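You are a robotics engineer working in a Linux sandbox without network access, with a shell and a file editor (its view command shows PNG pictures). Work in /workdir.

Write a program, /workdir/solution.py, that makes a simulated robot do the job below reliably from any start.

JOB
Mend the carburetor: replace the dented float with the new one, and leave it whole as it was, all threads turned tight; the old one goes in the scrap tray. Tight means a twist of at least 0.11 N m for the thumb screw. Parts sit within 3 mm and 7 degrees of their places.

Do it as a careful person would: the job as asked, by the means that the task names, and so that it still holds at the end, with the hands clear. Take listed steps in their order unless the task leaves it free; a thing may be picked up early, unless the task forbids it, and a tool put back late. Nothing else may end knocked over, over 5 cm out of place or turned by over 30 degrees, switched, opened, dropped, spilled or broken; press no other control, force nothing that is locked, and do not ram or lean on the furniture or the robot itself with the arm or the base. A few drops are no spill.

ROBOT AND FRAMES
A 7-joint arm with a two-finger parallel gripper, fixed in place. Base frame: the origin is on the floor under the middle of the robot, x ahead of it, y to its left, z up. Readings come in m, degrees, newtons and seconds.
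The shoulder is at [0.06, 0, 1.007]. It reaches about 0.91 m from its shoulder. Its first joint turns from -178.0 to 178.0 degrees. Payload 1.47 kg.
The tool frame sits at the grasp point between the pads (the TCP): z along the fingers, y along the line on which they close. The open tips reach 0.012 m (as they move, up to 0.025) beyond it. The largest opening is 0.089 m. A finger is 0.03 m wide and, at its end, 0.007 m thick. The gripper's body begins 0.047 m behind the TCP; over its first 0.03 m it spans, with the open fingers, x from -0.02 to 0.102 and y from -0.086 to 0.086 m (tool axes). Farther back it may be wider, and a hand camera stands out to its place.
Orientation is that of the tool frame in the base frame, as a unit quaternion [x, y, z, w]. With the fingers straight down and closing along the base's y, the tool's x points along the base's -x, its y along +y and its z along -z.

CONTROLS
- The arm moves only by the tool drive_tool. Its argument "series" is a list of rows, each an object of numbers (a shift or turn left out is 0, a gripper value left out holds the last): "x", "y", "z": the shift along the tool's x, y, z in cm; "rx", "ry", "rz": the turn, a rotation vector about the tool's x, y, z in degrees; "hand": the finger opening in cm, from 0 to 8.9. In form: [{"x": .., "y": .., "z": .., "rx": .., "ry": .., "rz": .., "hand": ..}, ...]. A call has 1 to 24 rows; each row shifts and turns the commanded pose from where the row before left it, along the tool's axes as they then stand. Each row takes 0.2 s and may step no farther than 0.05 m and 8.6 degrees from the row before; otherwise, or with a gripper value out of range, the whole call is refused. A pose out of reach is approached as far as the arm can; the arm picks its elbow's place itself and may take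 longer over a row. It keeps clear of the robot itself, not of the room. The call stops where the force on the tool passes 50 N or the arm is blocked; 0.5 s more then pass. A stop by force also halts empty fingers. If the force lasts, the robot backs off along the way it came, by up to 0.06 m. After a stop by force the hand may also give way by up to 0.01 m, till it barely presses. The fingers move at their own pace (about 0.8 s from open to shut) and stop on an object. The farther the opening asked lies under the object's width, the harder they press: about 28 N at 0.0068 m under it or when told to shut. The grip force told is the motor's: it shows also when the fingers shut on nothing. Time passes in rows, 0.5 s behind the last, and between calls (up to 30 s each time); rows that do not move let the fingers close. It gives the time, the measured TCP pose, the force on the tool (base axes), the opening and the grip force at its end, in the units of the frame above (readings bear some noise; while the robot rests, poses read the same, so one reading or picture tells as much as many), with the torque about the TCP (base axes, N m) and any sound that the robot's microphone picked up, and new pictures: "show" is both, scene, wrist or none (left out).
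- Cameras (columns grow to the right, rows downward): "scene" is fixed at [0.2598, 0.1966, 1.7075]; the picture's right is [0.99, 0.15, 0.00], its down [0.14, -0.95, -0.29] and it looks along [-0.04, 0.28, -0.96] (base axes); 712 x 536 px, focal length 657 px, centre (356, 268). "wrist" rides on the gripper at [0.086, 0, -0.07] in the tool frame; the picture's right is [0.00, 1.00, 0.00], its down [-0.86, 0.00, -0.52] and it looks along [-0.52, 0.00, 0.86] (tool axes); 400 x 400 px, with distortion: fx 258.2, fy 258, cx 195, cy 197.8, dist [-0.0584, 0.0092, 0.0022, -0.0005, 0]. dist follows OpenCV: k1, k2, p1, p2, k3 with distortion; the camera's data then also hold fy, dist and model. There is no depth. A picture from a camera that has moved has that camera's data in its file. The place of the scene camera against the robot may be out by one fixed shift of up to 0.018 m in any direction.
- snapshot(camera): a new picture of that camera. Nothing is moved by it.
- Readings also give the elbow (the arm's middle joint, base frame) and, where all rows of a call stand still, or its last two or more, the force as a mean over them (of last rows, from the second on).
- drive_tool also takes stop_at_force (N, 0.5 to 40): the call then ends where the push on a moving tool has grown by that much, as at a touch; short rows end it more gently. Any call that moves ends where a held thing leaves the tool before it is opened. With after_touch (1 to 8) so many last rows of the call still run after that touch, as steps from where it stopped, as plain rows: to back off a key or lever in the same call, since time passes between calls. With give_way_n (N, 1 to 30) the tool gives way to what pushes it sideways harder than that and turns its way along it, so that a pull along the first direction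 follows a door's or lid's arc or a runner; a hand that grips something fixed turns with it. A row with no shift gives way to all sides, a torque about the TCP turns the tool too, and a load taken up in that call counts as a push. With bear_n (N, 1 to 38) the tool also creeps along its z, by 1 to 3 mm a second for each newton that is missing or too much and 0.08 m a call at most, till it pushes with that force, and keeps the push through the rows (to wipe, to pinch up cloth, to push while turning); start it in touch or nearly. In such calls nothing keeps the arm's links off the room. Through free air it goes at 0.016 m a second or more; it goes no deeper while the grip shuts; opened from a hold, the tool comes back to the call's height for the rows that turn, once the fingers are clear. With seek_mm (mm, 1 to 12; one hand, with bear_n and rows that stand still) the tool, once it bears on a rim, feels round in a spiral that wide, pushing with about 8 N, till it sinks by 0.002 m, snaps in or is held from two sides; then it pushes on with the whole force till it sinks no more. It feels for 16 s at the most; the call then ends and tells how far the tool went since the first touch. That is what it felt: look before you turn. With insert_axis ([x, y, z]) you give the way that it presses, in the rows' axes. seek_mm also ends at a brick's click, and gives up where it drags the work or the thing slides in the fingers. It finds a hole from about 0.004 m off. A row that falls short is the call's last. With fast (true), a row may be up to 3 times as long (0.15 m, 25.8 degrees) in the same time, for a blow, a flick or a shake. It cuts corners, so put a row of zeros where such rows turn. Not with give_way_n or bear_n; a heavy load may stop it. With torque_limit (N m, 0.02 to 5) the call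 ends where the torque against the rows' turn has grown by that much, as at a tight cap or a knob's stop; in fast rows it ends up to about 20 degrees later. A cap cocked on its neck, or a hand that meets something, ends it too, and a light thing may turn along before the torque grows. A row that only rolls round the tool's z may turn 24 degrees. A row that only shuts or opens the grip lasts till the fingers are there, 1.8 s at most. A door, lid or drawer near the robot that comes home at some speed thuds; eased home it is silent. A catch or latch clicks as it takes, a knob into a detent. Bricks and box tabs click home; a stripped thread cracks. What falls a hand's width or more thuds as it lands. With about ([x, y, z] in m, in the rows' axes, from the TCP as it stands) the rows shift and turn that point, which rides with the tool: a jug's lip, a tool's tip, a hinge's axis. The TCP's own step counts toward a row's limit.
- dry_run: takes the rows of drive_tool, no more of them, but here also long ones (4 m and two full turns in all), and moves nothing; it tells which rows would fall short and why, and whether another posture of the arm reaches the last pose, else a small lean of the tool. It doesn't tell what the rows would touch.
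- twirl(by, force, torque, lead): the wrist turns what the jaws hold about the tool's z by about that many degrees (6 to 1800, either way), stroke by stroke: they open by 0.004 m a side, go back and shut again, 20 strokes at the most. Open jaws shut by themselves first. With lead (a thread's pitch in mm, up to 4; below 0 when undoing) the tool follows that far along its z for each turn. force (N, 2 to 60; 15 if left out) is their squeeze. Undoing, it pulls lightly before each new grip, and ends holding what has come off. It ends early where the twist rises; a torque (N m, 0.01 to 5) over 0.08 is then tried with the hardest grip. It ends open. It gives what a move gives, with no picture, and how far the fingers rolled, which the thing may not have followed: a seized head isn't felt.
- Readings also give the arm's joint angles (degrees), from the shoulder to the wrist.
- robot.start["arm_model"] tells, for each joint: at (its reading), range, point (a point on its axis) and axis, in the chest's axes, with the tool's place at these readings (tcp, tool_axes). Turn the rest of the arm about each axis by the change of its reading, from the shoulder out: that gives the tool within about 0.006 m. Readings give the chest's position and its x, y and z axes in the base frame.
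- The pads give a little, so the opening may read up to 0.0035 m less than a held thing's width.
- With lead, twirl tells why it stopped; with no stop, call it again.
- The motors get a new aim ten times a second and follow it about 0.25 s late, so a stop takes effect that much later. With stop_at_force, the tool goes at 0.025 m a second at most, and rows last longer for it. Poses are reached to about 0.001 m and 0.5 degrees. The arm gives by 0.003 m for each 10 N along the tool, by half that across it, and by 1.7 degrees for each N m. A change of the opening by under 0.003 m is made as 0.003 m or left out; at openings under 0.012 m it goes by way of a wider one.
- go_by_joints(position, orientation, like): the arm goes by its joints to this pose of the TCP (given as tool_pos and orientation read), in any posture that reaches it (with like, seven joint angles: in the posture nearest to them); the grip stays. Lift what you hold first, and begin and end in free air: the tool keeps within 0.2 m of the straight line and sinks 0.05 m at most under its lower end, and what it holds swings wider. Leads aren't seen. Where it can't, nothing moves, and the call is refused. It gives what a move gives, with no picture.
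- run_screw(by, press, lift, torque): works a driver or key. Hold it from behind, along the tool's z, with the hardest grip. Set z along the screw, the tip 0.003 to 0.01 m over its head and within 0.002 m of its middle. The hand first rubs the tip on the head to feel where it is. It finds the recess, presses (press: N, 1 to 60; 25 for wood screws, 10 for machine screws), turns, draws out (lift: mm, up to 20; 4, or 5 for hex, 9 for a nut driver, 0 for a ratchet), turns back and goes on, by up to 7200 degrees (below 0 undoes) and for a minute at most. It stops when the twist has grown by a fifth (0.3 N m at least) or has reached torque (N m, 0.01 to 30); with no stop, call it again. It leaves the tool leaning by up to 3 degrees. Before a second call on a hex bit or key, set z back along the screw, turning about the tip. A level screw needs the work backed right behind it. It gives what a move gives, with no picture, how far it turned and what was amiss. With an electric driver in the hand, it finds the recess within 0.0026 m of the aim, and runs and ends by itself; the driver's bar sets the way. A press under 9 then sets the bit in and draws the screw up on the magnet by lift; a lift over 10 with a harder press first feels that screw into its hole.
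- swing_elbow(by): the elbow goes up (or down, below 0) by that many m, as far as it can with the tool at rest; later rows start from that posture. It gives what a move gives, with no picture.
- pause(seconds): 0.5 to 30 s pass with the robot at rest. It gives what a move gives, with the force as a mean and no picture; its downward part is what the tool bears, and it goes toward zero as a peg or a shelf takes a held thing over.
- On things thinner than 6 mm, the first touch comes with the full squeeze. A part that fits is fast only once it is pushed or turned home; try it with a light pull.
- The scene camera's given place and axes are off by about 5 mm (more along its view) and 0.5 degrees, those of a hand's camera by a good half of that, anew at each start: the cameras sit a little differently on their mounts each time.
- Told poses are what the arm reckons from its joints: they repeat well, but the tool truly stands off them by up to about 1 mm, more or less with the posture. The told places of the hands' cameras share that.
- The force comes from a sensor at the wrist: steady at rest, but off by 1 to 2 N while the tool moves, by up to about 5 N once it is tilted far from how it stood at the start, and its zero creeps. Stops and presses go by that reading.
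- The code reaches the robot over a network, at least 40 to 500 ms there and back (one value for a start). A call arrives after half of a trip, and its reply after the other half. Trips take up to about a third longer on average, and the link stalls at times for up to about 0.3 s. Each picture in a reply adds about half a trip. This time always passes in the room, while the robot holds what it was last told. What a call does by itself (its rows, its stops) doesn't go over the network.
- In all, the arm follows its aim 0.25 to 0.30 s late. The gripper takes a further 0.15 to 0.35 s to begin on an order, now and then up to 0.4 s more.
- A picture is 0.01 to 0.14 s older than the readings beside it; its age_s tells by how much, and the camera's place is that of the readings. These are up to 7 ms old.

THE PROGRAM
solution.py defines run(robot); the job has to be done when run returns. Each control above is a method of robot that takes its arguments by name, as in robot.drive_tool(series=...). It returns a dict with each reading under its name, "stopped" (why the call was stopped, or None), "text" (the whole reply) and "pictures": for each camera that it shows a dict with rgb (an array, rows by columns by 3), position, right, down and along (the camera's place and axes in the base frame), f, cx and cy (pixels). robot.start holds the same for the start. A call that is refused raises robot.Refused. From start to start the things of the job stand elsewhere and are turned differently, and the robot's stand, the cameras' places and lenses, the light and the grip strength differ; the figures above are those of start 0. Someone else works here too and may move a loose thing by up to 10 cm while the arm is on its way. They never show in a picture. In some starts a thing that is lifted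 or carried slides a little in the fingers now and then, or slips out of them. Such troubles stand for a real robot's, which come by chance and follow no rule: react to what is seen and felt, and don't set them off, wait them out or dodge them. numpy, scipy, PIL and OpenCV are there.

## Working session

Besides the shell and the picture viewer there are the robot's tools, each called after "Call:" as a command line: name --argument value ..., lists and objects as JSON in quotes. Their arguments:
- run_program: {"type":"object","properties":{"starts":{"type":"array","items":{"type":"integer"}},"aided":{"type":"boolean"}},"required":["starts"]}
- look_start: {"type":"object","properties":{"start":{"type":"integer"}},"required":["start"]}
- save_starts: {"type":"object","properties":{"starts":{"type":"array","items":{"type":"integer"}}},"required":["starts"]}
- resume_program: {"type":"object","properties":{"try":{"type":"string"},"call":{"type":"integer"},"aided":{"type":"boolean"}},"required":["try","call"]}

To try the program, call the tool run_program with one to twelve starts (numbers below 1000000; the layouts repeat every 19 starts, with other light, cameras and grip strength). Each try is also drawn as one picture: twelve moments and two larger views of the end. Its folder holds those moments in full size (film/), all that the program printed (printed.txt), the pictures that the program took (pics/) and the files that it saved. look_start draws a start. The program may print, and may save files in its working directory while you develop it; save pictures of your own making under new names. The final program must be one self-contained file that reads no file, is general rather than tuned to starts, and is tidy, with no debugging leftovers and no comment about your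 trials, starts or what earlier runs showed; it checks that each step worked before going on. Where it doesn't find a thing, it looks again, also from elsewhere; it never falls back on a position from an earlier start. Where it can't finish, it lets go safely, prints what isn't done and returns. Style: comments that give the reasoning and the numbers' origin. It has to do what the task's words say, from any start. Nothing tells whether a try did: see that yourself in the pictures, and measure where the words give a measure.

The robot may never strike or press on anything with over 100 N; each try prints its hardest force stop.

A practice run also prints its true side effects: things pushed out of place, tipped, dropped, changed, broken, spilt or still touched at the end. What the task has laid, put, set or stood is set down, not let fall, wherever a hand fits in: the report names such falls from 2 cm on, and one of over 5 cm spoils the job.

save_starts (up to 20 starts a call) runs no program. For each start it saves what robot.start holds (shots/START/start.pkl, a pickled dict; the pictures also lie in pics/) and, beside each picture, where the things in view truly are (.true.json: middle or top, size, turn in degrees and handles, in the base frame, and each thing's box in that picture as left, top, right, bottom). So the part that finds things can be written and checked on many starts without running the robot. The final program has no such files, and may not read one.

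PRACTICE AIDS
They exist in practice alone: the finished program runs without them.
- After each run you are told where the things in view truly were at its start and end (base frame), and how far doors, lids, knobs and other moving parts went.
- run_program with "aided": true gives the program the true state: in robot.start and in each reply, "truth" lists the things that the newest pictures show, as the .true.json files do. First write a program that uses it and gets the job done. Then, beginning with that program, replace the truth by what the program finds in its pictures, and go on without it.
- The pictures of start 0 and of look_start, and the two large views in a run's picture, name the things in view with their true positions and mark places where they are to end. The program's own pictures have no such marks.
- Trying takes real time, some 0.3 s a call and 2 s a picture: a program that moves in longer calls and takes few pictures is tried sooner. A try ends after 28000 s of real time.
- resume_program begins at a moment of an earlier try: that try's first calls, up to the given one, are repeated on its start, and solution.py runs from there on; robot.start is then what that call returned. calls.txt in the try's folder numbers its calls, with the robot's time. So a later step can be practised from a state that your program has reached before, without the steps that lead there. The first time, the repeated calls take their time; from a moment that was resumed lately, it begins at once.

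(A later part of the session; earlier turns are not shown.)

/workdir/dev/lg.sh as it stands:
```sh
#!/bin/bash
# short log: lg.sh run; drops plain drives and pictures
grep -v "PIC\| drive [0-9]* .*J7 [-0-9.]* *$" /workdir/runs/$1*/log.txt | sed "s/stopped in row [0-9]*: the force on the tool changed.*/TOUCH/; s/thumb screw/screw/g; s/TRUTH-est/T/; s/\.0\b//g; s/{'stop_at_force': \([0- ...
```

View /workdir/runs/016_start0/film.png

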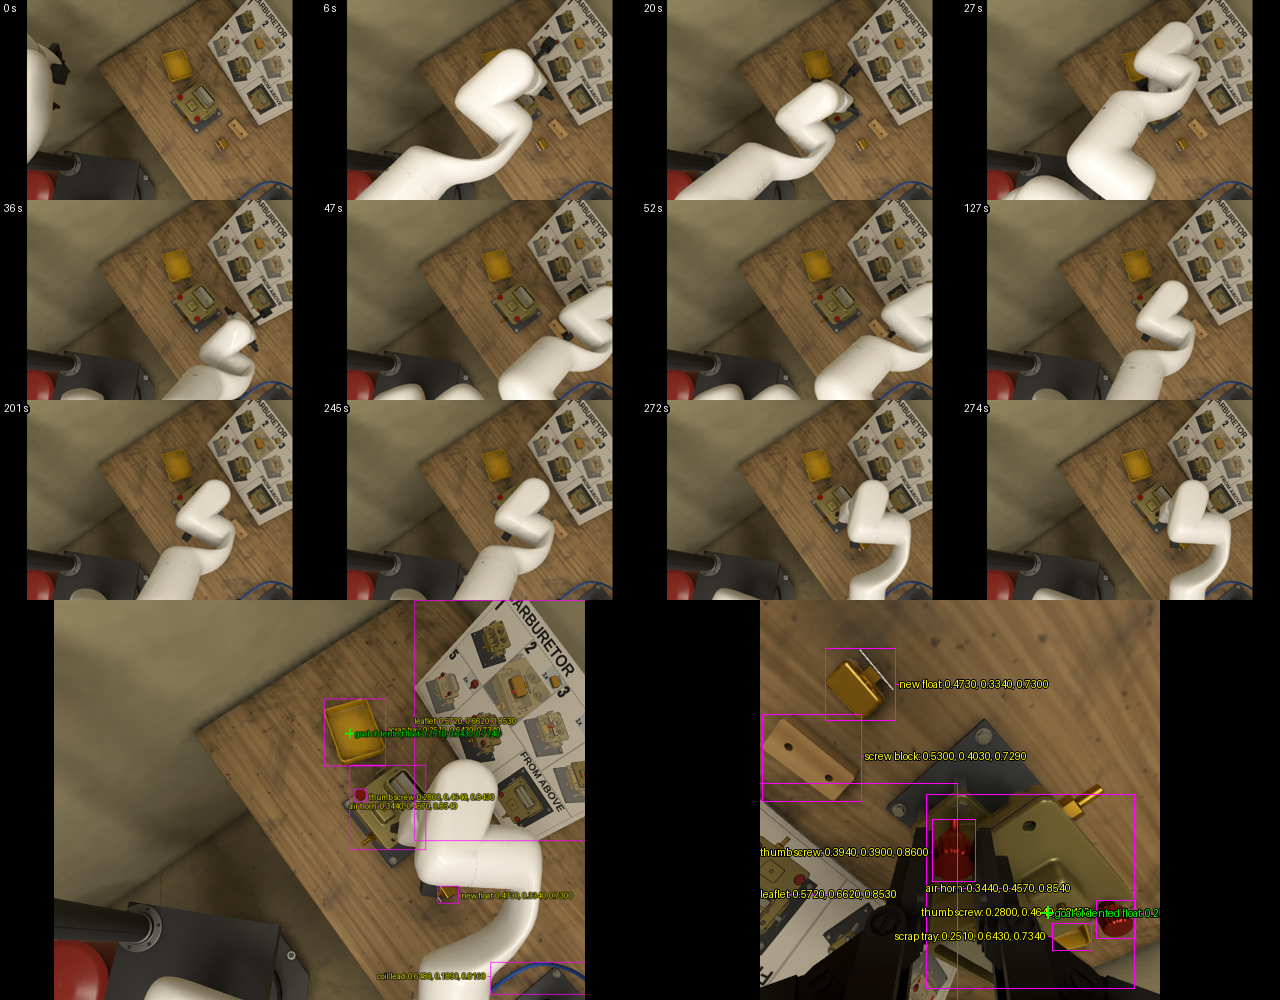

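```bash
cd /workdir; for s in 2 3 4 5; do echo == $s; W=170 dev/lg.sh 016_start$s | grep "STEP\|!!\|left the\|recogn\|plan\|lower.*False\|seek\|False" | grep -v "cost 0+[0-9] " | head -48; done
```

```text
== 2
 0 0 #### STEP 0 find the carburetor
 21 34.1 #### STEP 1 take out the first screw
 27 53.3 = recognise screw block [169.9 94.5 -115 | 179.9 -0 0] cpu 1
 56 294.9 #### STEP 2 take out the second screw
 79 540.4 drive 2 {'bear_n': 8, 'seek_mm': 3} [151.2 96.7 -67.7 | 44 -0.3 -179.5] F [1.5, 0.7, 6.3] w 0.02 J7 49.3 {'the tool went since the first touch': [0.0033, -0.001
 87 554.4 #### STEP 3 lift off the air horn
 113 599 #### STEP 4 lift out the baffle
 143 651.7 #### STEP 5 put the dented float in the tray
 155 675 = recognise scrap tray [-245.1 -10.7 -115 | -155.9 -0 0] cpu 1
 181 725.6 #### STEP 6 fit the new float
 188 743.1 = recognise new float [71.1 -103.7 -104.7 | 44.5 0 -0] cpu 10.7
 188 743.1 = plan new float Seat grip [0 -1.9 18.3 | -90 15 180] cost 6+32 tool [72.4 -105.1 -86.4 | -45.5 15 180] open 0.054 -> Layover cpu 1
 215 818.4 = recognise new float [-62.8 -136.2 -104.7 | -105.3 -0 -0] cpu 9.5
 215 818.4 = plan new float Seat grip [0 3 15.9 | 90 0 180] cost 0+18 tool [-59.9 -137 -88.8 | -15.3 0 180] open 0.05 -> Seat 
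 239 876.6 #### STEP 7 put the baffle back
 263 921.1 #### STEP 8 put the air horn back
 286 962.8 #### STEP 9 tighten the first screw
 303 993.6 drive 2 {'bear_n': 8, 'seek_mm': 3} [51.2 -41.1 40.2 | 105.1 0.1 -179.8] F [0.2, -1, 0.8] w 0.0192 J7 -6.6 stopped in row 2: it sank and bears again, or is hel
 314 1165.2 #### STEP 10 tighten the second screw
 332 1197.1 drive 2 {'bear_n': 8, 'seek_mm': 3} [-48.9 -40.8 39.4 | 105 -0.1 -179.8] F [0.7, -1.4, 0.8] w 0.0196 J7 31.2 stopped in row 2: it sank and bears again, or is 
 343 1369.9 #### STEP 11 see that the dented float is still in the tray
== 3
 0 0 #### STEP 0 find the carburetor
 21 35.3 #### STEP 1 take out the first screw
 27 54.8 = recognise screw block [170.4 93.6 -115 | 179.9 0 0] cpu 1
 51 277.8 drive 2 {'bear_n': 8, 'seek_mm': 3} [191.9 94.6 -67.4 | 75.2 -0.3 -179.9] F [-0.9, 0.4, -0.1] w 0.0199 J7 -0.5 stopped in row 2: it sank and bears again, or is 
 59 291.5 #### STEP 2 take out the second screw
 81 504.5 drive 2 {'bear_n': 8, 'seek_mm': 3} [149.2 95.7 -69.1 | 89.5 -0.2 179.8] F [-0.6, 0.1, -0.2] w 0.0199 J7 -8 stopped in row 2: it sank and bears again, or is hel
 89 518 #### STEP 3 lift off the air horn
 114 565 #### STEP 4 lift out the baffle
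 145 618.1 #### STEP 5 put the dented float in the tray
 157 641 = recognise scrap tray [-181.5 59.8 -121 | -170.9 -0 0] cpu 1.1
 181 687 #### STEP 6 fit the new float
 189 705 = recognise new float [199.7 8 -104.7 | 175.4 0 0] cpu 8.7
 212 766.4 = recognise new float [-119.1 -129.5 -104.7 | -112.4 -0 0] cpu 9.6
 212 766.4 = plan new float Seat grip [0 3 15.9 | 90 0 180] cost 0+14 tool [-116.4 -130.6 -88.8 | -22.4 -0 180] open 0.054 -> Seat 
 220 793.7 drive 4 [-116.4 -131.4 39.7 | -22.3 0.1 179.9] F [-0.4, 0, -0.7] w 0.0312 J7 131 stopped in row 4: the held thing left the tool; the commanded pose is now the 
 220 793.7 !! put Seat Dropped it slipped out of the fingers
 227 811.9 = recognise new float [-150.9 -115 -104.7 | -135.9 -0 -180] cpu 9.5
 227 811.9 = plan new float Seat grip [0 7.9 -18.3 | 90 -15 0] cost 6+16 tool [-156.4 -109.4 -86.4 | 134.1 15 -180] open 0.054 -> Layover 
 238 845.3 !! put Layover Trouble the arm did not arrive: out of reach
 240 847.9 !! put Layover Trouble the arm did not arrive: out of reach
 242 850.4 !! put Layover Trouble the arm did not arrive: out of reach
 244 852.8 !! put Layover Trouble the arm did not arrive: out of reach
 246 855.2 !! put Layover Trouble the arm did not arrive: out of reach
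 248 857.5 !! put Layover Trouble the arm did not arrive: out of reach
 250 859.9 !! put Layover Trouble the arm did not arrive: out of reach
 252 862.3 !! put Layover Trouble the arm did not arrive: out of reach
 254 864.6 !! put Layover Trouble the arm did not arrive: out of reach
 256 867 !! put Layover Trouble the arm did not arrive: out of reach
 257 868.2 !! bring new float Seat Trouble the arm did not arrive: out of reach
 258 869.4 !! put Anywhere Trouble the arm did not arrive: out of reach
 259 870.5 !! put Anywhere Trouble the arm did not arrive: out of reach
 260 871.6 !! put Anywhere Trouble the arm did not arrive: out of reach
== 4
 0 0 #### STEP 0 find the carburetor
 21 26.1 #### STEP 1 take out the first screw
 28 45.2 = recognise screw block [170.2 93.6 -115 | 180 0 0] cpu 1
 43 234.1 drive 24 [138.8 43.9 66 | 103.9 0.6 -179.8] F [0.1, 0.2, -0.1] w 0 J7 -41.8 stopped in row 17: the held thing left the tool; the commanded pose is now the measu
 43 234.1 !! put Seat Dropped it slipped out of the fingers
 50 246.3 = recognise screw [183.7 -49.8 -105.2 | 84.2 -90 -87.9] cpu 2
 50 246.3 !! plan screw Seat Trouble there is no room to take the screw
 57 263.9 = recognise screw [183.2 -50.4 -105.2 | 84.5 -90 -87] cpu 2.1
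 57 263.9 !! plan screw Seat Trouble there is no room to take the screw
 64 280.9 = recognise screw [183.4 -50.7 -105.2 | 84.8 -90 -87.3] cpu 2.1
 64 280.9 !! plan screw Seat Trouble there is no room to take the screw
 71 297.8 = recognise screw [183.3 -50.6 -105.2 | 84.6 -90 -87.3] cpu 2.1
 71 297.8 !! plan screw Seat Trouble there is no room to take the screw
 78 314.8 = recognise screw [183.1 -50.5 -105.2 | 84.3 -90 -86.8] cpu 2.1
 78 314.8 !! plan screw Seat Trouble there is no room to take the screw
 85 331.8 = recognise screw [183.2 -50.4 -105.2 | 84 -90 -87.1] cpu 2.1
 85 331.8 !! plan screw Seat Trouble there is no room to take the screw
 92 348.9 = recognise screw [183.2 -50.6 -105.2 | 84.3 -90 -87.3] cpu 2
 92 348.9 !! plan screw Seat Trouble there is no room to take the screw
 99 365.8 = recognise screw [183.4 -50.7 -105.2 | 83.9 -90 -86.9] cpu 2.1
 99 365.8 !! plan screw Seat Trouble there is no room to take the screw
 106 383.2 = recognise screw [183.2 -50.4 -105.2 | 84.4 -90 -87.1] cpu 2.3
 106 383.2 !! plan screw Seat Trouble there is no room to take the screw
 113 400.5 = recognise screw [183.5 -50.6 -105.2 | 84.2 -90 -87.3] cpu 2.2
 113 400.5 !! plan screw Seat Trouble there is no room to take the screw
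 120 417.7 = recognise screw [183.2 -50.5 -105.2 | 84.2 -90 -86.9] cpu 2.1
 120 417.7 !! plan screw Seat Trouble there is no room to take the screw
 121 422.6 !! bring screw Seat Trouble there is no room to take the screw
== 5
 0 0 #### STEP 0 find the carburetor
 21 30.1 #### STEP 1 take out the first screw
 27 48.5 = recognise screw block [170.7 93.2 -115 | 179.9 -0 0] cpu 0.9
 56 287.2 #### STEP 2 take out the second screw
 86 515.2 #### STEP 3 lift off the air horn
 111 558.5 #### STEP 4 lift out the baffle
 141 609.2 #### STEP 5 put the dented float in the tray
 153 630.8 = recognise scrap tray [-171.4 87.7 -115 | 174.5 -0 0] cpu 0.9
 177 673.8 #### STEP 6 fit the new float
 185 692 = recognise new float [149.3 23 -104.7 | -91.7 -0 -0] cpu 9.1
 208 741.6 #### STEP 7 put the baffle back
 232 782.2 #### STEP 8 put the air horn back
 249 816.3 drive 2 {'bear_n': 8, 'seek_mm': 3} [0.6 30 39.4 | 179.6 -0.5 -179.8] F [0.7, 0, -3.1] w 0.0479 J7 -39.6 stopped in row 2: it sank and bears again, or is held 
 257 828.3 #### STEP 9 tighten the first screw
 283 1025.8 #### STEP 10 tighten the second screw
 309 1224 #### STEP 11 see that the dented float is still in the tray
```

```bash
cd /workdir; for s in 0 2 3 4 5 6; do echo == $s;  grep -B2 "twirl" runs/016_start$s/log.txt | grep "twirl\|drive" | sed "s/{'by': \([-0-9]*\)[^}]*}/\1/; s/F \[[^]]*\]//; s/{'ft.*'fingers rolled'//; s/  */ /g; s/{'stop_at_force': \([0-9]*\)}/f\1/" | cut -c1-150 | head -9; done; grep regard runs/016_start*/log.txt | awk '{print}' | sed 's/  */ /g' | python3 -c "
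import sys,re
for l in sys.stdin:
    a=re.findall(r'\[([^\]]*)\]',l)
    if a[0]!=a[1]: print(l[9:220].strip())"
```

```text
== 0
 38 61.8 drive 1 [50.9 -40.1 34.6 | 120.3 0.0 -180.0] w 0.0201 J7 -10.8 
 39 126.9 twirl 0 -1800 [50.1 -38.7 40.1 | -69.8 0.4 179.8] w 0.0297 J7 -171.5 : -890.0, 'strokes': 6}
 40 200.7 twirl 0 -1800 [50.4 -38.5 44.8 | -69.9 -0.2 179.2] w 0.0297 J7 -175.2 : -900.0, 'strokes': 6}
 41 245.4 twirl 0 -1800 [50.0 -38.8 51.6 | -69.5 0.1 179.9] w 0.0201 J7 -175.5 it has come off its thread and is still held : -540.0, 'strokes': 4}
== 2
 36 70.7 drive 1 [51.0 -39.4 34.5 | 119.7 -0.2 -180.0] w 0.02 J7 -15.6 
 37 142.9 twirl 0 -1800 [51.0 -39.2 36.7 | -82.9 0.3 180.0] w 0.0292 J7 -175.4 : -901.0, 'strokes': 7}
 38 216.7 twirl 0 -1800 [50.8 -39.5 38.5 | -102.8 -0.2 179.6] w 0.0292 J7 -157.0 : -880.0, 'strokes': 6}
 39 261.1 twirl 0 -1800 [51.2 -39.2 45.0 | -112.9 -0.7 -179.9] w 0.02 J7 -147.0 it has come off its thread and is still held : -530.0, 'strokes': 4}
 64 309.8 drive 1 [-49.3 -39.5 35.7 | 150.0 0.1 -179.9] w 0.02 J7 -37.3 
 65 382.1 twirl 0 -1800 [-49.4 -39.7 37.9 | -89.9 0.1 -179.6] w 0.0296 J7 -152.9 : -841.0, 'strokes': 7}
 66 456.1 twirl 0 -1800 [-49.1 -39.6 41.0 | -90.4 0.7 179.7] w 0.0296 J7 -152.6 : -900.0, 'strokes': 6}
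 67 501.0 twirl 0 -1800 [-49.2 -40.5 47.7 | -90.2 0.3 179.3] w 0.02 J7 -153.9 it has come off its thread and is still held : -540.0, 'strokes': 4}
 304 1057.2 twirl 0 1800 [50.7 -38.7 36.6 | -55.5 0.8 -179.7] w 0.0289 J7 155.5 : 1060.0, 'strokes': 7}
== 3
 37 73.0 drive 1 [49.9 -40.9 34.9 | 120.1 0.0 -180.0] w 0.0199 J7 -32.4 
 38 137.2 twirl 0 -1800 [49.9 -41.4 38.2 | -120.3 -0.1 -179.5] w 0.0295 J7 -152.5 : -840.0, 'strokes': 6}
 39 210.6 twirl 0 -1800 [50.3 -41.2 40.6 | -120.2 0.7 179.7] w 0.0295 J7 -153.4 : -900.0, 'strokes': 6}
 40 256.3 twirl 0 -1800 [50.3 -41.4 46.2 | -120.4 0.4 179.5] w 0.0199 J7 -153.9 it has come off its thread and is still held : -540.0, 'strokes': 4}
 67 304.0 drive 1 [-49.2 -39.6 34.2 | 59.7 0.1 179.9] w 0.0199 J7 39.2 
 68 376.7 twirl 0 -1800 [-50.1 -41.1 36.9 | -110.1 0.3 -179.8] w 0.0293 J7 -149.4 : -911.0, 'strokes': 7}
 69 450.6 twirl 0 -1800 [-49.7 -41.0 39.3 | -109.9 0.4 179.4] w 0.0293 J7 -150.5 : -900.0, 'strokes': 6}
 70 481.5 twirl 0 -1800 [-49.7 -41.3 44.3 | -110.3 0.3 179.2] w 0.0199 J7 -150.8 it has come off its thread and is still held : -360.0, 'strokes': 3}
== 4
 37 57.1 drive 1 [49.5 -39.4 35.3 | 29.9 0.1 -179.9] w 0.0199 J7 9.4 
 38 121.3 twirl 0 -1800 [48.5 -39.0 38.1 | -140.3 -0.0 -179.2] w 0.0293 J7 -147.3 : -910.0, 'strokes': 6}
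 39 197.1 twirl 0 -1800 [48.9 -38.7 40.5 | -130.2 0.6 -180.0] w 0.0293 J7 -155.1 : -910.0, 'strokes': 6}
 40 228.1 twirl 0 -1800 [48.0 -39.5 45.8 | -130.3 0.8 179.8] w 0.0199 J7 -154.3 it has come off its thread and is still held : -360.0, 'strokes': 3}
== 5
 36 64.3 drive 1 [49.0 -40.8 35.0 | 119.8 0.1 -179.9] w 0.0201 J7 -32.9 
 37 135.5 twirl 0 -1800 [48.6 -40.6 37.4 | -110.7 -0.5 -179.4] w 0.0296 J7 -153.5 : -851.0, 'strokes': 7}
 38 210.9 twirl 0 -1800 [48.9 -40.4 39.8 | -110.7 0.3 -179.5] w 0.0296 J7 -151.6 : -900.0, 'strokes': 6}
 39 256.1 twirl 0 -1800 [48.6 -40.9 46.3 | -110.8 0.7 179.8] w 0.0201 J7 -151.4 it has come off its thread and is still held : -540.0, 'strokes': 4}
 64 298.5 drive 1 [-51.0 -40.4 35.4 | 149.8 0.1 179.9] w 0.0201 J7 -43.9 
 65 362.1 twirl 0 -1800 [-51.0 -40.2 37.3 | -99.7 0.3 -179.7] w 0.0296 J7 -151.0 : -830.0, 'strokes': 6}
 66 436.8 twirl 0 -1800 [-51.0 -40.3 40.0 | -99.9 0.7 179.2] w 0.0296 J7 -151.1 : -900.0, 'strokes': 6}
 67 481.3 twirl 0 -1800 [-51.0 -41.0 46.6 | -100.5 0.0 179.2] w 0.0201 J7 -150.7 it has come off its thread and is still held : -540.0, 'strokes': 4}
 273 918.6 twirl 0 1800 [48.8 -40.6 37.5 | -50.8 0.1 -179.1] w 0.0292 J7 144.8 : 1040.0, 'strokes': 7}
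== 6
 37 61.6 drive 1 [51.3 -40.0 34.3 | 119.8 -0.1 -179.9] w 0.0201 J7 -11.3 
 38 127.6 twirl 0 -1800 [51.2 -40.2 36.3 | -69.7 0.7 -180.0] w 0.0292 J7 -157.9 : -890.0, 'strokes': 6}
 39 203.8 twirl 0 -1800 [51.6 -40.3 38.3 | -69.6 0.4 179.2] w 0.0292 J7 -157.4 : -900.0, 'strokes': 6}
 40 248.9 twirl 0 -1800 [51.0 -39.6 44.5 | -68.8 0.1 179.4] w 0.0201 J7 -158.7 it has come off its thread and is still held : -540.0, 'strokes': 4}
start2/log.txt: 204 791.1 = regard [4.7 0.0 16.1 | -90.0 0.0 165.0] taken [2.7 0.0 17.7 | -90.0 0.0 165.0] (0.91 [ 2. -0.2 -1.6] -0.0) (0.69 [ 0. -0.7 0.6] -4.0) TRUTH-est [ 2.5 -1.8 -1.1] yaw -106 tilt 0
start5/log.txt: 167 655.1 = regard [-3.2 0.0 24.4 | 90.0 -0.0 -163.6] taken [-3.2 0.0 16.0 | 90.0 0.0 -180.0] (0.61 [-0.1 0.8 -1.1] 0.0) (0.71 [-0. 0.1 8.4] 16.4) TRUTH-est [-0.9 0.4 7.2] yaw 25 tilt 0
start5/log.txt: 268 848.1 = regard [-0.7 0.0 14.2 | -0.0 -0.0 180.0] taken [-0.6 0.0 16.8 | 0.0 0.0 180.0] (0.94 [-0.1 0.4 -2.6] -0.0) (0.94 [-0. 0.4 -2.5] -1.0) TRUTH-est [-0.5 -1.2 -0.7] yaw -44 tilt 0
start5/log.txt: 270 850.5 = regard [-0.7 0.0 14.4 | -0.0 -0.0 180.0] taken [-0.6 0.0 16.8 | 0.0 0.0 180.0] (0.88 [-0. 0.6 -2.4] -0.0) (0.88 [-0. 0.5 -2.7] 4.2) TRUTH-est [-0. -0.4 -0.8] yaw -44 tilt 0
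start5/log.txt: 295 1045.5 = regard [0.4 0.0 14.9 | -0.0 -0.0 180.0] taken [0.4 0.0 17.1 | 0.0 0.0 180.0] (0.77 [-0.1 0.9 -2.2] -0.0) (0.77 [-0. 1. -2.2] -0.8) TRUTH-est [-0.6 -1.2 -1.9] yaw -47 tilt 0
```

```bash
cd /workdir; ls; wc -l src/*; cat src/10_geometry.py src/20_parts.py
```

```text
dev
pics
runs
shots
solution.py
src
start0
v
  109 src/10_geometry.py
  170 src/20_parts.py
  329 src/30_vision.py
  136 src/40_arm.py
  177 src/50_room.py
  248 src/60_finding.py
  387 src/70_handling.py
   66 src/80_job.py
 1622 total
import itertools
from collections import namedtuple
from dataclasses import dataclass
from functools import cached_property, lru_cache

import cv2
import numpy as np
from scipy.optimize import least_squares
from scipy.spatial import ConvexHull
from scipy.spatial.transform import Rotation

MM = 0.001
UP = np.array([0.0, 0.0, 1.0])


class Trouble(Exception):
    """A step did not work; the caller looks again and tries anew."""


class Dropped(Trouble):
    """The part is no longer between the fingers."""


class Cramped(Trouble):
    """In its present grip the part cannot be put where it should go."""


class Lost(Trouble):
    """A thing was not found anywhere."""


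# --------------------------------------------------------------------------
# Poses (4 x 4 matrices, metres and degrees)
# --------------------------------------------------------------------------

def pose(x=0.0, y=0.0, z=0.0, yaw=0.0, pitch=0.0, roll=0.0):
    return frame(Rotation.from_euler("ZYX", [yaw, pitch, roll], degrees=True).as_matrix(), [x, y, z])


def frame(axes, origin):
    T = np.eye(4)
    T[:3, :3], T[:3, 3] = axes, origin
    return T


def inverse(T):
    return frame(T[:3, :3].T, -T[:3, :3].T @ T[:3, 3])


def place(T, points):
    return np.asarray(points, float) @ T[:3, :3].T + T[:3, 3]


def shifted(T, by):
    return frame(T[:3, :3], T[:3, 3] + by)


def at_height(T, z):
    return shifted(T, (z - T[2, 3]) * UP)


def at_height_all(points, z):
    return np.c_[points[:, :2], np.full(len(points), z)]


def turn_matrix(rotation_vector):
    return Rotation.from_rotvec(rotation_vector).as_matrix()


def turn_vector(axes):
    return Rotation.from_matrix(axes).as_rotvec()


def wrap(angle):
    return (angle + 180.0) % 360.0 - 180.0


def bearing(v):
    return np.degrees(np.arctan2(v[1], v[0]))


def lean(T):
    """Angle between a part's z and the vertical."""
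    return np.degrees(np.arccos(np.clip(T[2, 2], -1.0, 1.0)))


def apart(A, B):
    """Distance and angle between two poses."""
    return np.linalg.norm(A[:3, 3] - B[:3, 3]), np.degrees(np.linalg.norm(turn_vector(A[:3, :3].T @ B[:3, :3])))


def between(A, B, share):
    return frame(A[:3, :3] @ turn_matrix(share * turn_vector(A[:3, :3].T @ B[:3, :3])),
                 A[:3, 3] + share * (B[:3, 3] - A[:3, 3]))


def turned_up(direction):
    """The smallest turn that makes a direction point up."""
    axis = np.cross(direction, UP)
    angle = np.arctan2(np.linalg.norm(axis), np.dot(direction, UP))
    axis = axis / np.linalg.norm(axis) if np.linalg.norm(axis) > 1e-9 else np.array([1.0, 0.0, 0.0])
    return frame(turn_matrix(axis * angle), np.zeros(3))


def hand_down(position, side, tilt=0.0):
    """Fingers down, the camera towards the bearing `side`. A tilt of 31 degrees makes it look straight down."""
    return pose(*position, yaw=side, roll=180.0) @ pose(pitch=tilt)


# --------------------------------------------------------------------------
# Shapes. Sizes are in mm, measured on the parts in rectified pictures and by touch.
# --------------------------------------------------------------------------

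def outline(half_x, half_y, radius, z, x=0.0, y=0.0, steps=6):
    """Corners of a rounded rectangle (or a circle), anticlockwise."""
    corners = []
    for k, (sx, sy) in enumerate([(1, 1), (-1, 1), (-1, -1), (1, -1)]):
        a = np.radians(90 * k + np.linspace(1, 89, steps))
        corners.append(np.c_[x + sx * (half_x - radius) + radius * np.cos(a),
                             y + sy * (half_y - radius) + radius * np.sin(a), np.full(steps, z)])
    return np.vstack(corners) * MM


def circle(radius, z, x=0.0, y=0.0):
    return outline(radius, radius, radius, z, x, y)


def prism(half_x, half_y, radius, z0, z1, x=0.0, y=0.0, bevel=0.0):
    """An upright prism with rounded corners; `bevel` rounds its upper and lower edges."""
    rings = []
    for a in np.radians([0, 30, 60, 90] if bevel else [0]):
        inset, drop = bevel * (1 - np.cos(a)), bevel * (1 - np.sin(a))
        rings += [outline(half_x - inset, half_y - inset, radius - inset, z, x, y) for z in (z0 + drop, z1 - drop)]
    return np.vstack(rings)


def cylinder(radius, z0, z1, x=0.0, y=0.0):
    return prism(radius, radius, radius, z0, z1, x, y)


def box(x0, x1, y0, y1, z0, z1):
    return np.array(list(itertools.product((x0, x1), (y0, y1), (z0, z1)))) * MM


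class Solid:
    """A convex body. `cue` names the colour measure that is high inside its silhouette; without one it only hides."""

    def __init__(self, points, cue=None):
        self.points, self.cue = points, cue
        self.faces = np.unique(ConvexHull(points).equations.round(6), axis=0)

    def hides(self, eye, points, slack):
        """Which sight lines from the eye to the points run through the body, grown by `slack`."""
        normals, offsets = self.faces[:, :3], self.faces[:, 3] - slack
        start, rate = normals @ eye + offsets, (points - eye) @ normals.T
        share = -start / np.where(np.abs(rate) < 1e-9, 1e-9, rate)
        enter = np.where(rate < 0, share, 0.0).max(axis=1)
        leave = np.where(rate >= 0, share, 1.0).min(axis=1)
        return enter < np.minimum(leave, 1.0)

    def distance(self, points):
        """Distance to the farthest face plane: negative inside, never more than the true distance outside."""
        return (points @ self.faces[:, :3].T + self.faces[:, 3]).max(axis=1)


@dataclass(eq=False)
class Shape:
    name: str
    solids: list
    rims: list = ()         # level closed curves, each with the cue that is high inside it
    cue: str = None         # the colour by which it is searched for
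    ups: list = (UP,)       # its own directions that can point up when it lies still, the handiest first
    pinches: list = ()      # places between two parallel faces: middle (mm), closing line, width (mm)
    turns: int = 1          # it looks the same this many times in a turn about its z

    @cached_property
    def points(self):
        return np.vstack([solid.points for solid in self.solids])

    @cached_property
    def inner(self):
        """Points well inside its two main bodies, where its colour is sampled."""
        return np.vstack([share * solid.points + (1 - share) * solid.points.mean(axis=0)
                          for solid in self.solids[:2] for share in (0.4, 0.8)])

    def bottom(self, T):
        return place(T, self.points)[:, 2].min()

    def stood(self, T, level):
        """The pose T, raised or lowered until the shape touches that level."""
        return shifted(T, (level - self.bottom(T)) * UP)

    def settled(self, T):
        """How it would lie when let go in the pose T: the index in `ups`, the pose, and how far it has to tip."""
        tips = [(lean(S @ inverse(turned_up(up))), k, S) for k, up in enumerate(self.ups) for S in self.alike(T)]
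        tip, k, S = min(tips, key=lambda option: option[0])
        return k, frame(turned_up(S[:3, :3] @ self.ups[k])[:3, :3] @ S[:3, :3], T[:3, 3]), tip

    def alike(self, T):
        return [T @ pose(yaw=360.0 * k / self.turns) for k in range(self.turns)]


X, Y, Z = np.eye(3)

# The carburetor's frame: origin in the middle of the body's top face, x along the two screws, y towards the barrels.
BENCH_Z = -115 * MM
SCREW_HOLES = [(50, -40), (-50, -40)]
DOWELS = [(50, 10), (-50, 48)]
BOWL_RIM = np.array([(40, 0, 0), (-40, 0, 0), (-40, -16, 0), (-47.5, -16, 0), (-47.5, -32, 0), (-40, -32, 0),
                     (-40, -51.7, 0), (40, -51.7, 0), (40, -32, 0), (47.5, -32, 0), (47.5, -16, 0), (40, -16, 0)]) * MM

BODY = Shape("carburetor body",
             [Solid(prism(59.2, 59.2, 9, -12, -0.2), "any")] + [Solid(cylinder(3, 0, 6, *d)) for d in DOWELS],
             [(BOWL_RIM, "dark")] + [(circle(18, 0, x, 31), "dark") for x in (-20, 20)]
             + [(circle(2.8, 0, *h), "dark") for h in SCREW_HOLES], cue="olive")

# The air horn is the bowl's lid: a plate with a throat, by which it is carried, and a dome.
HORN = Shape("air horn",
             [Solid(prism(60, 60, 8, 0, 6.3, bevel=2), "any"), Solid(prism(42, 24, 9.6, 6, 36.7, 0, 31), "any"),
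              Solid(prism(19, 14, 5, 6, 21, 0, -24))],
             [(outline(38, 20, 7, 36.7, 0, 31), "any")] + [(circle(3.5, 6, *h), "dark") for h in SCREW_HOLES + DOWELS],
             cue="olive", pinches=[((0, 31, 24.5), Y, 48)])

# A screw's origin is the middle of its knurled head, so that it is the same in a grip whichever way it points.
SCREW = Shape("thumb screw",
              [Solid(cylinder(9.8, -6, 6), "red"), Solid(cylinder(6.5, -12, -6), "red"),
               Solid(cylinder(2.4, -26, -12), "red")],
              cue="red", ups=(X, -Z), pinches=[((0, 0, 0), Y, 20)], turns=24)
# Heights of the head's middle: tight and standing on its thread's start (over the body), parked (over the bench).
SCREW_TIGHT_Z, SCREW_START_Z, SCREW_PARKED_Z = 18 * MM, 24.5 * MM, 30 * MM
SCREW_PITCH = 1 * MM
# Half as much again as the 0.11 N m that the job asks for, as a margin for the torque sensor's noise.
TIGHT = 0.17

# The baffle is a bar with a knob; its origin is the middle of the knob.
BAFFLE = Shape("baffle",
               [Solid(box(-46.4, 46.4, -7, 7, -12, -8), "any"), Solid(box(-10.9, 10.9, -7, 7, -8, 8), "any")],
               [(outline(46.4, 7, 0.2, -8), "pale"), (outline(10.9, 7, 0.2, 8), "pale")],
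               cue="pale", ups=(Z, Y, -Z), pinches=[((0, 0, 1), X, 22), ((0, 0, -2), Y, 14)], turns=2)
BAFFLE_HOME = pose(0, -24 * MM, 6.6 * MM)


def float_shape(name, cue, edges):
    """A float's origin is the middle of its body; its hinge pin lies towards +y, above the middle."""
    return Shape(name, [Solid(prism(20.8, 13.8, 5, -10.3, 10.3, bevel=3.6), edges),
                        Solid(box(-7, 7, 14, 24.3, 2, 3.4), edges),
                        Solid(cylinder(1.3, -18.3, 18.3, 2.7, 25.6)[:, ::-1], "pale")],
                 cue=cue, ups=(Z, Y, -Z, X, -X), pinches=[((0, 3, 0), X, 42), ((0, 0, 0), Z, 20.5)])


NEW_FLOAT = float_shape("new float", "brass", "brass")
OLD_FLOAT = float_shape("dented float", "brown", "any")
FLOAT_HOME = pose(0, -33.6 * MM, -19.2 * MM)

# The block for the screws and the tray have their origins on the bench.
BLOCK_HOLES = [(22, 0), (-22, 0)]
BLOCK = Shape("screw block", [Solid(prism(40, 20, 4, 0, 17.8))],
              [(outline(40, 20, 4, 18), "light")] + [(circle(3.2, 18, *h), "dark") for h in BLOCK_HOLES],
              cue="pine", turns=2)
TRAY_FLOOR = 4 * MM
TRAY = Shape("scrap tray", [Solid(np.vstack([outline(62, 47, 8, 0), outline(64.5, 49.5, 10, 28)]), "yellow")],
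             cue="yellow", turns=2)


def fingertip_reach(opening):
    """How far the tips stand beyond the TCP: the fingers swing on an arc (touched on a bench)."""
    return np.interp(opening, np.array([0, 15, 28, 40, 55, 70, 89]) * MM,
                     np.array([24.3, 25.2, 25.0, 24.2, 22.2, 18.6, 12.3]) * MM)


def hand_boxes(opening):
    """The hand in the tool frame: tips, fingers and links of both sides, then palm, wrist and camera."""
    tip, gap = fingertip_reach(opening) / MM, opening / MM / 2
    side = [box(-15, 15, gap, gap + 7, tip - 8, tip), box(-15, 15, gap, gap + 14, tip - 36, tip - 8),
            box(-17, 17, gap, gap + 30, tip - 50, tip - 36), box(-19, 19, gap, gap + 42, -95, tip - 50)]
    return side + [b * [1, -1, 1] for b in side] + [
        box(-22, 22, -55, 55, -80, -47), box(-42, 42, -55, 55, -260, -80), box(42, 104, -24, 24, -125, -47)]
```

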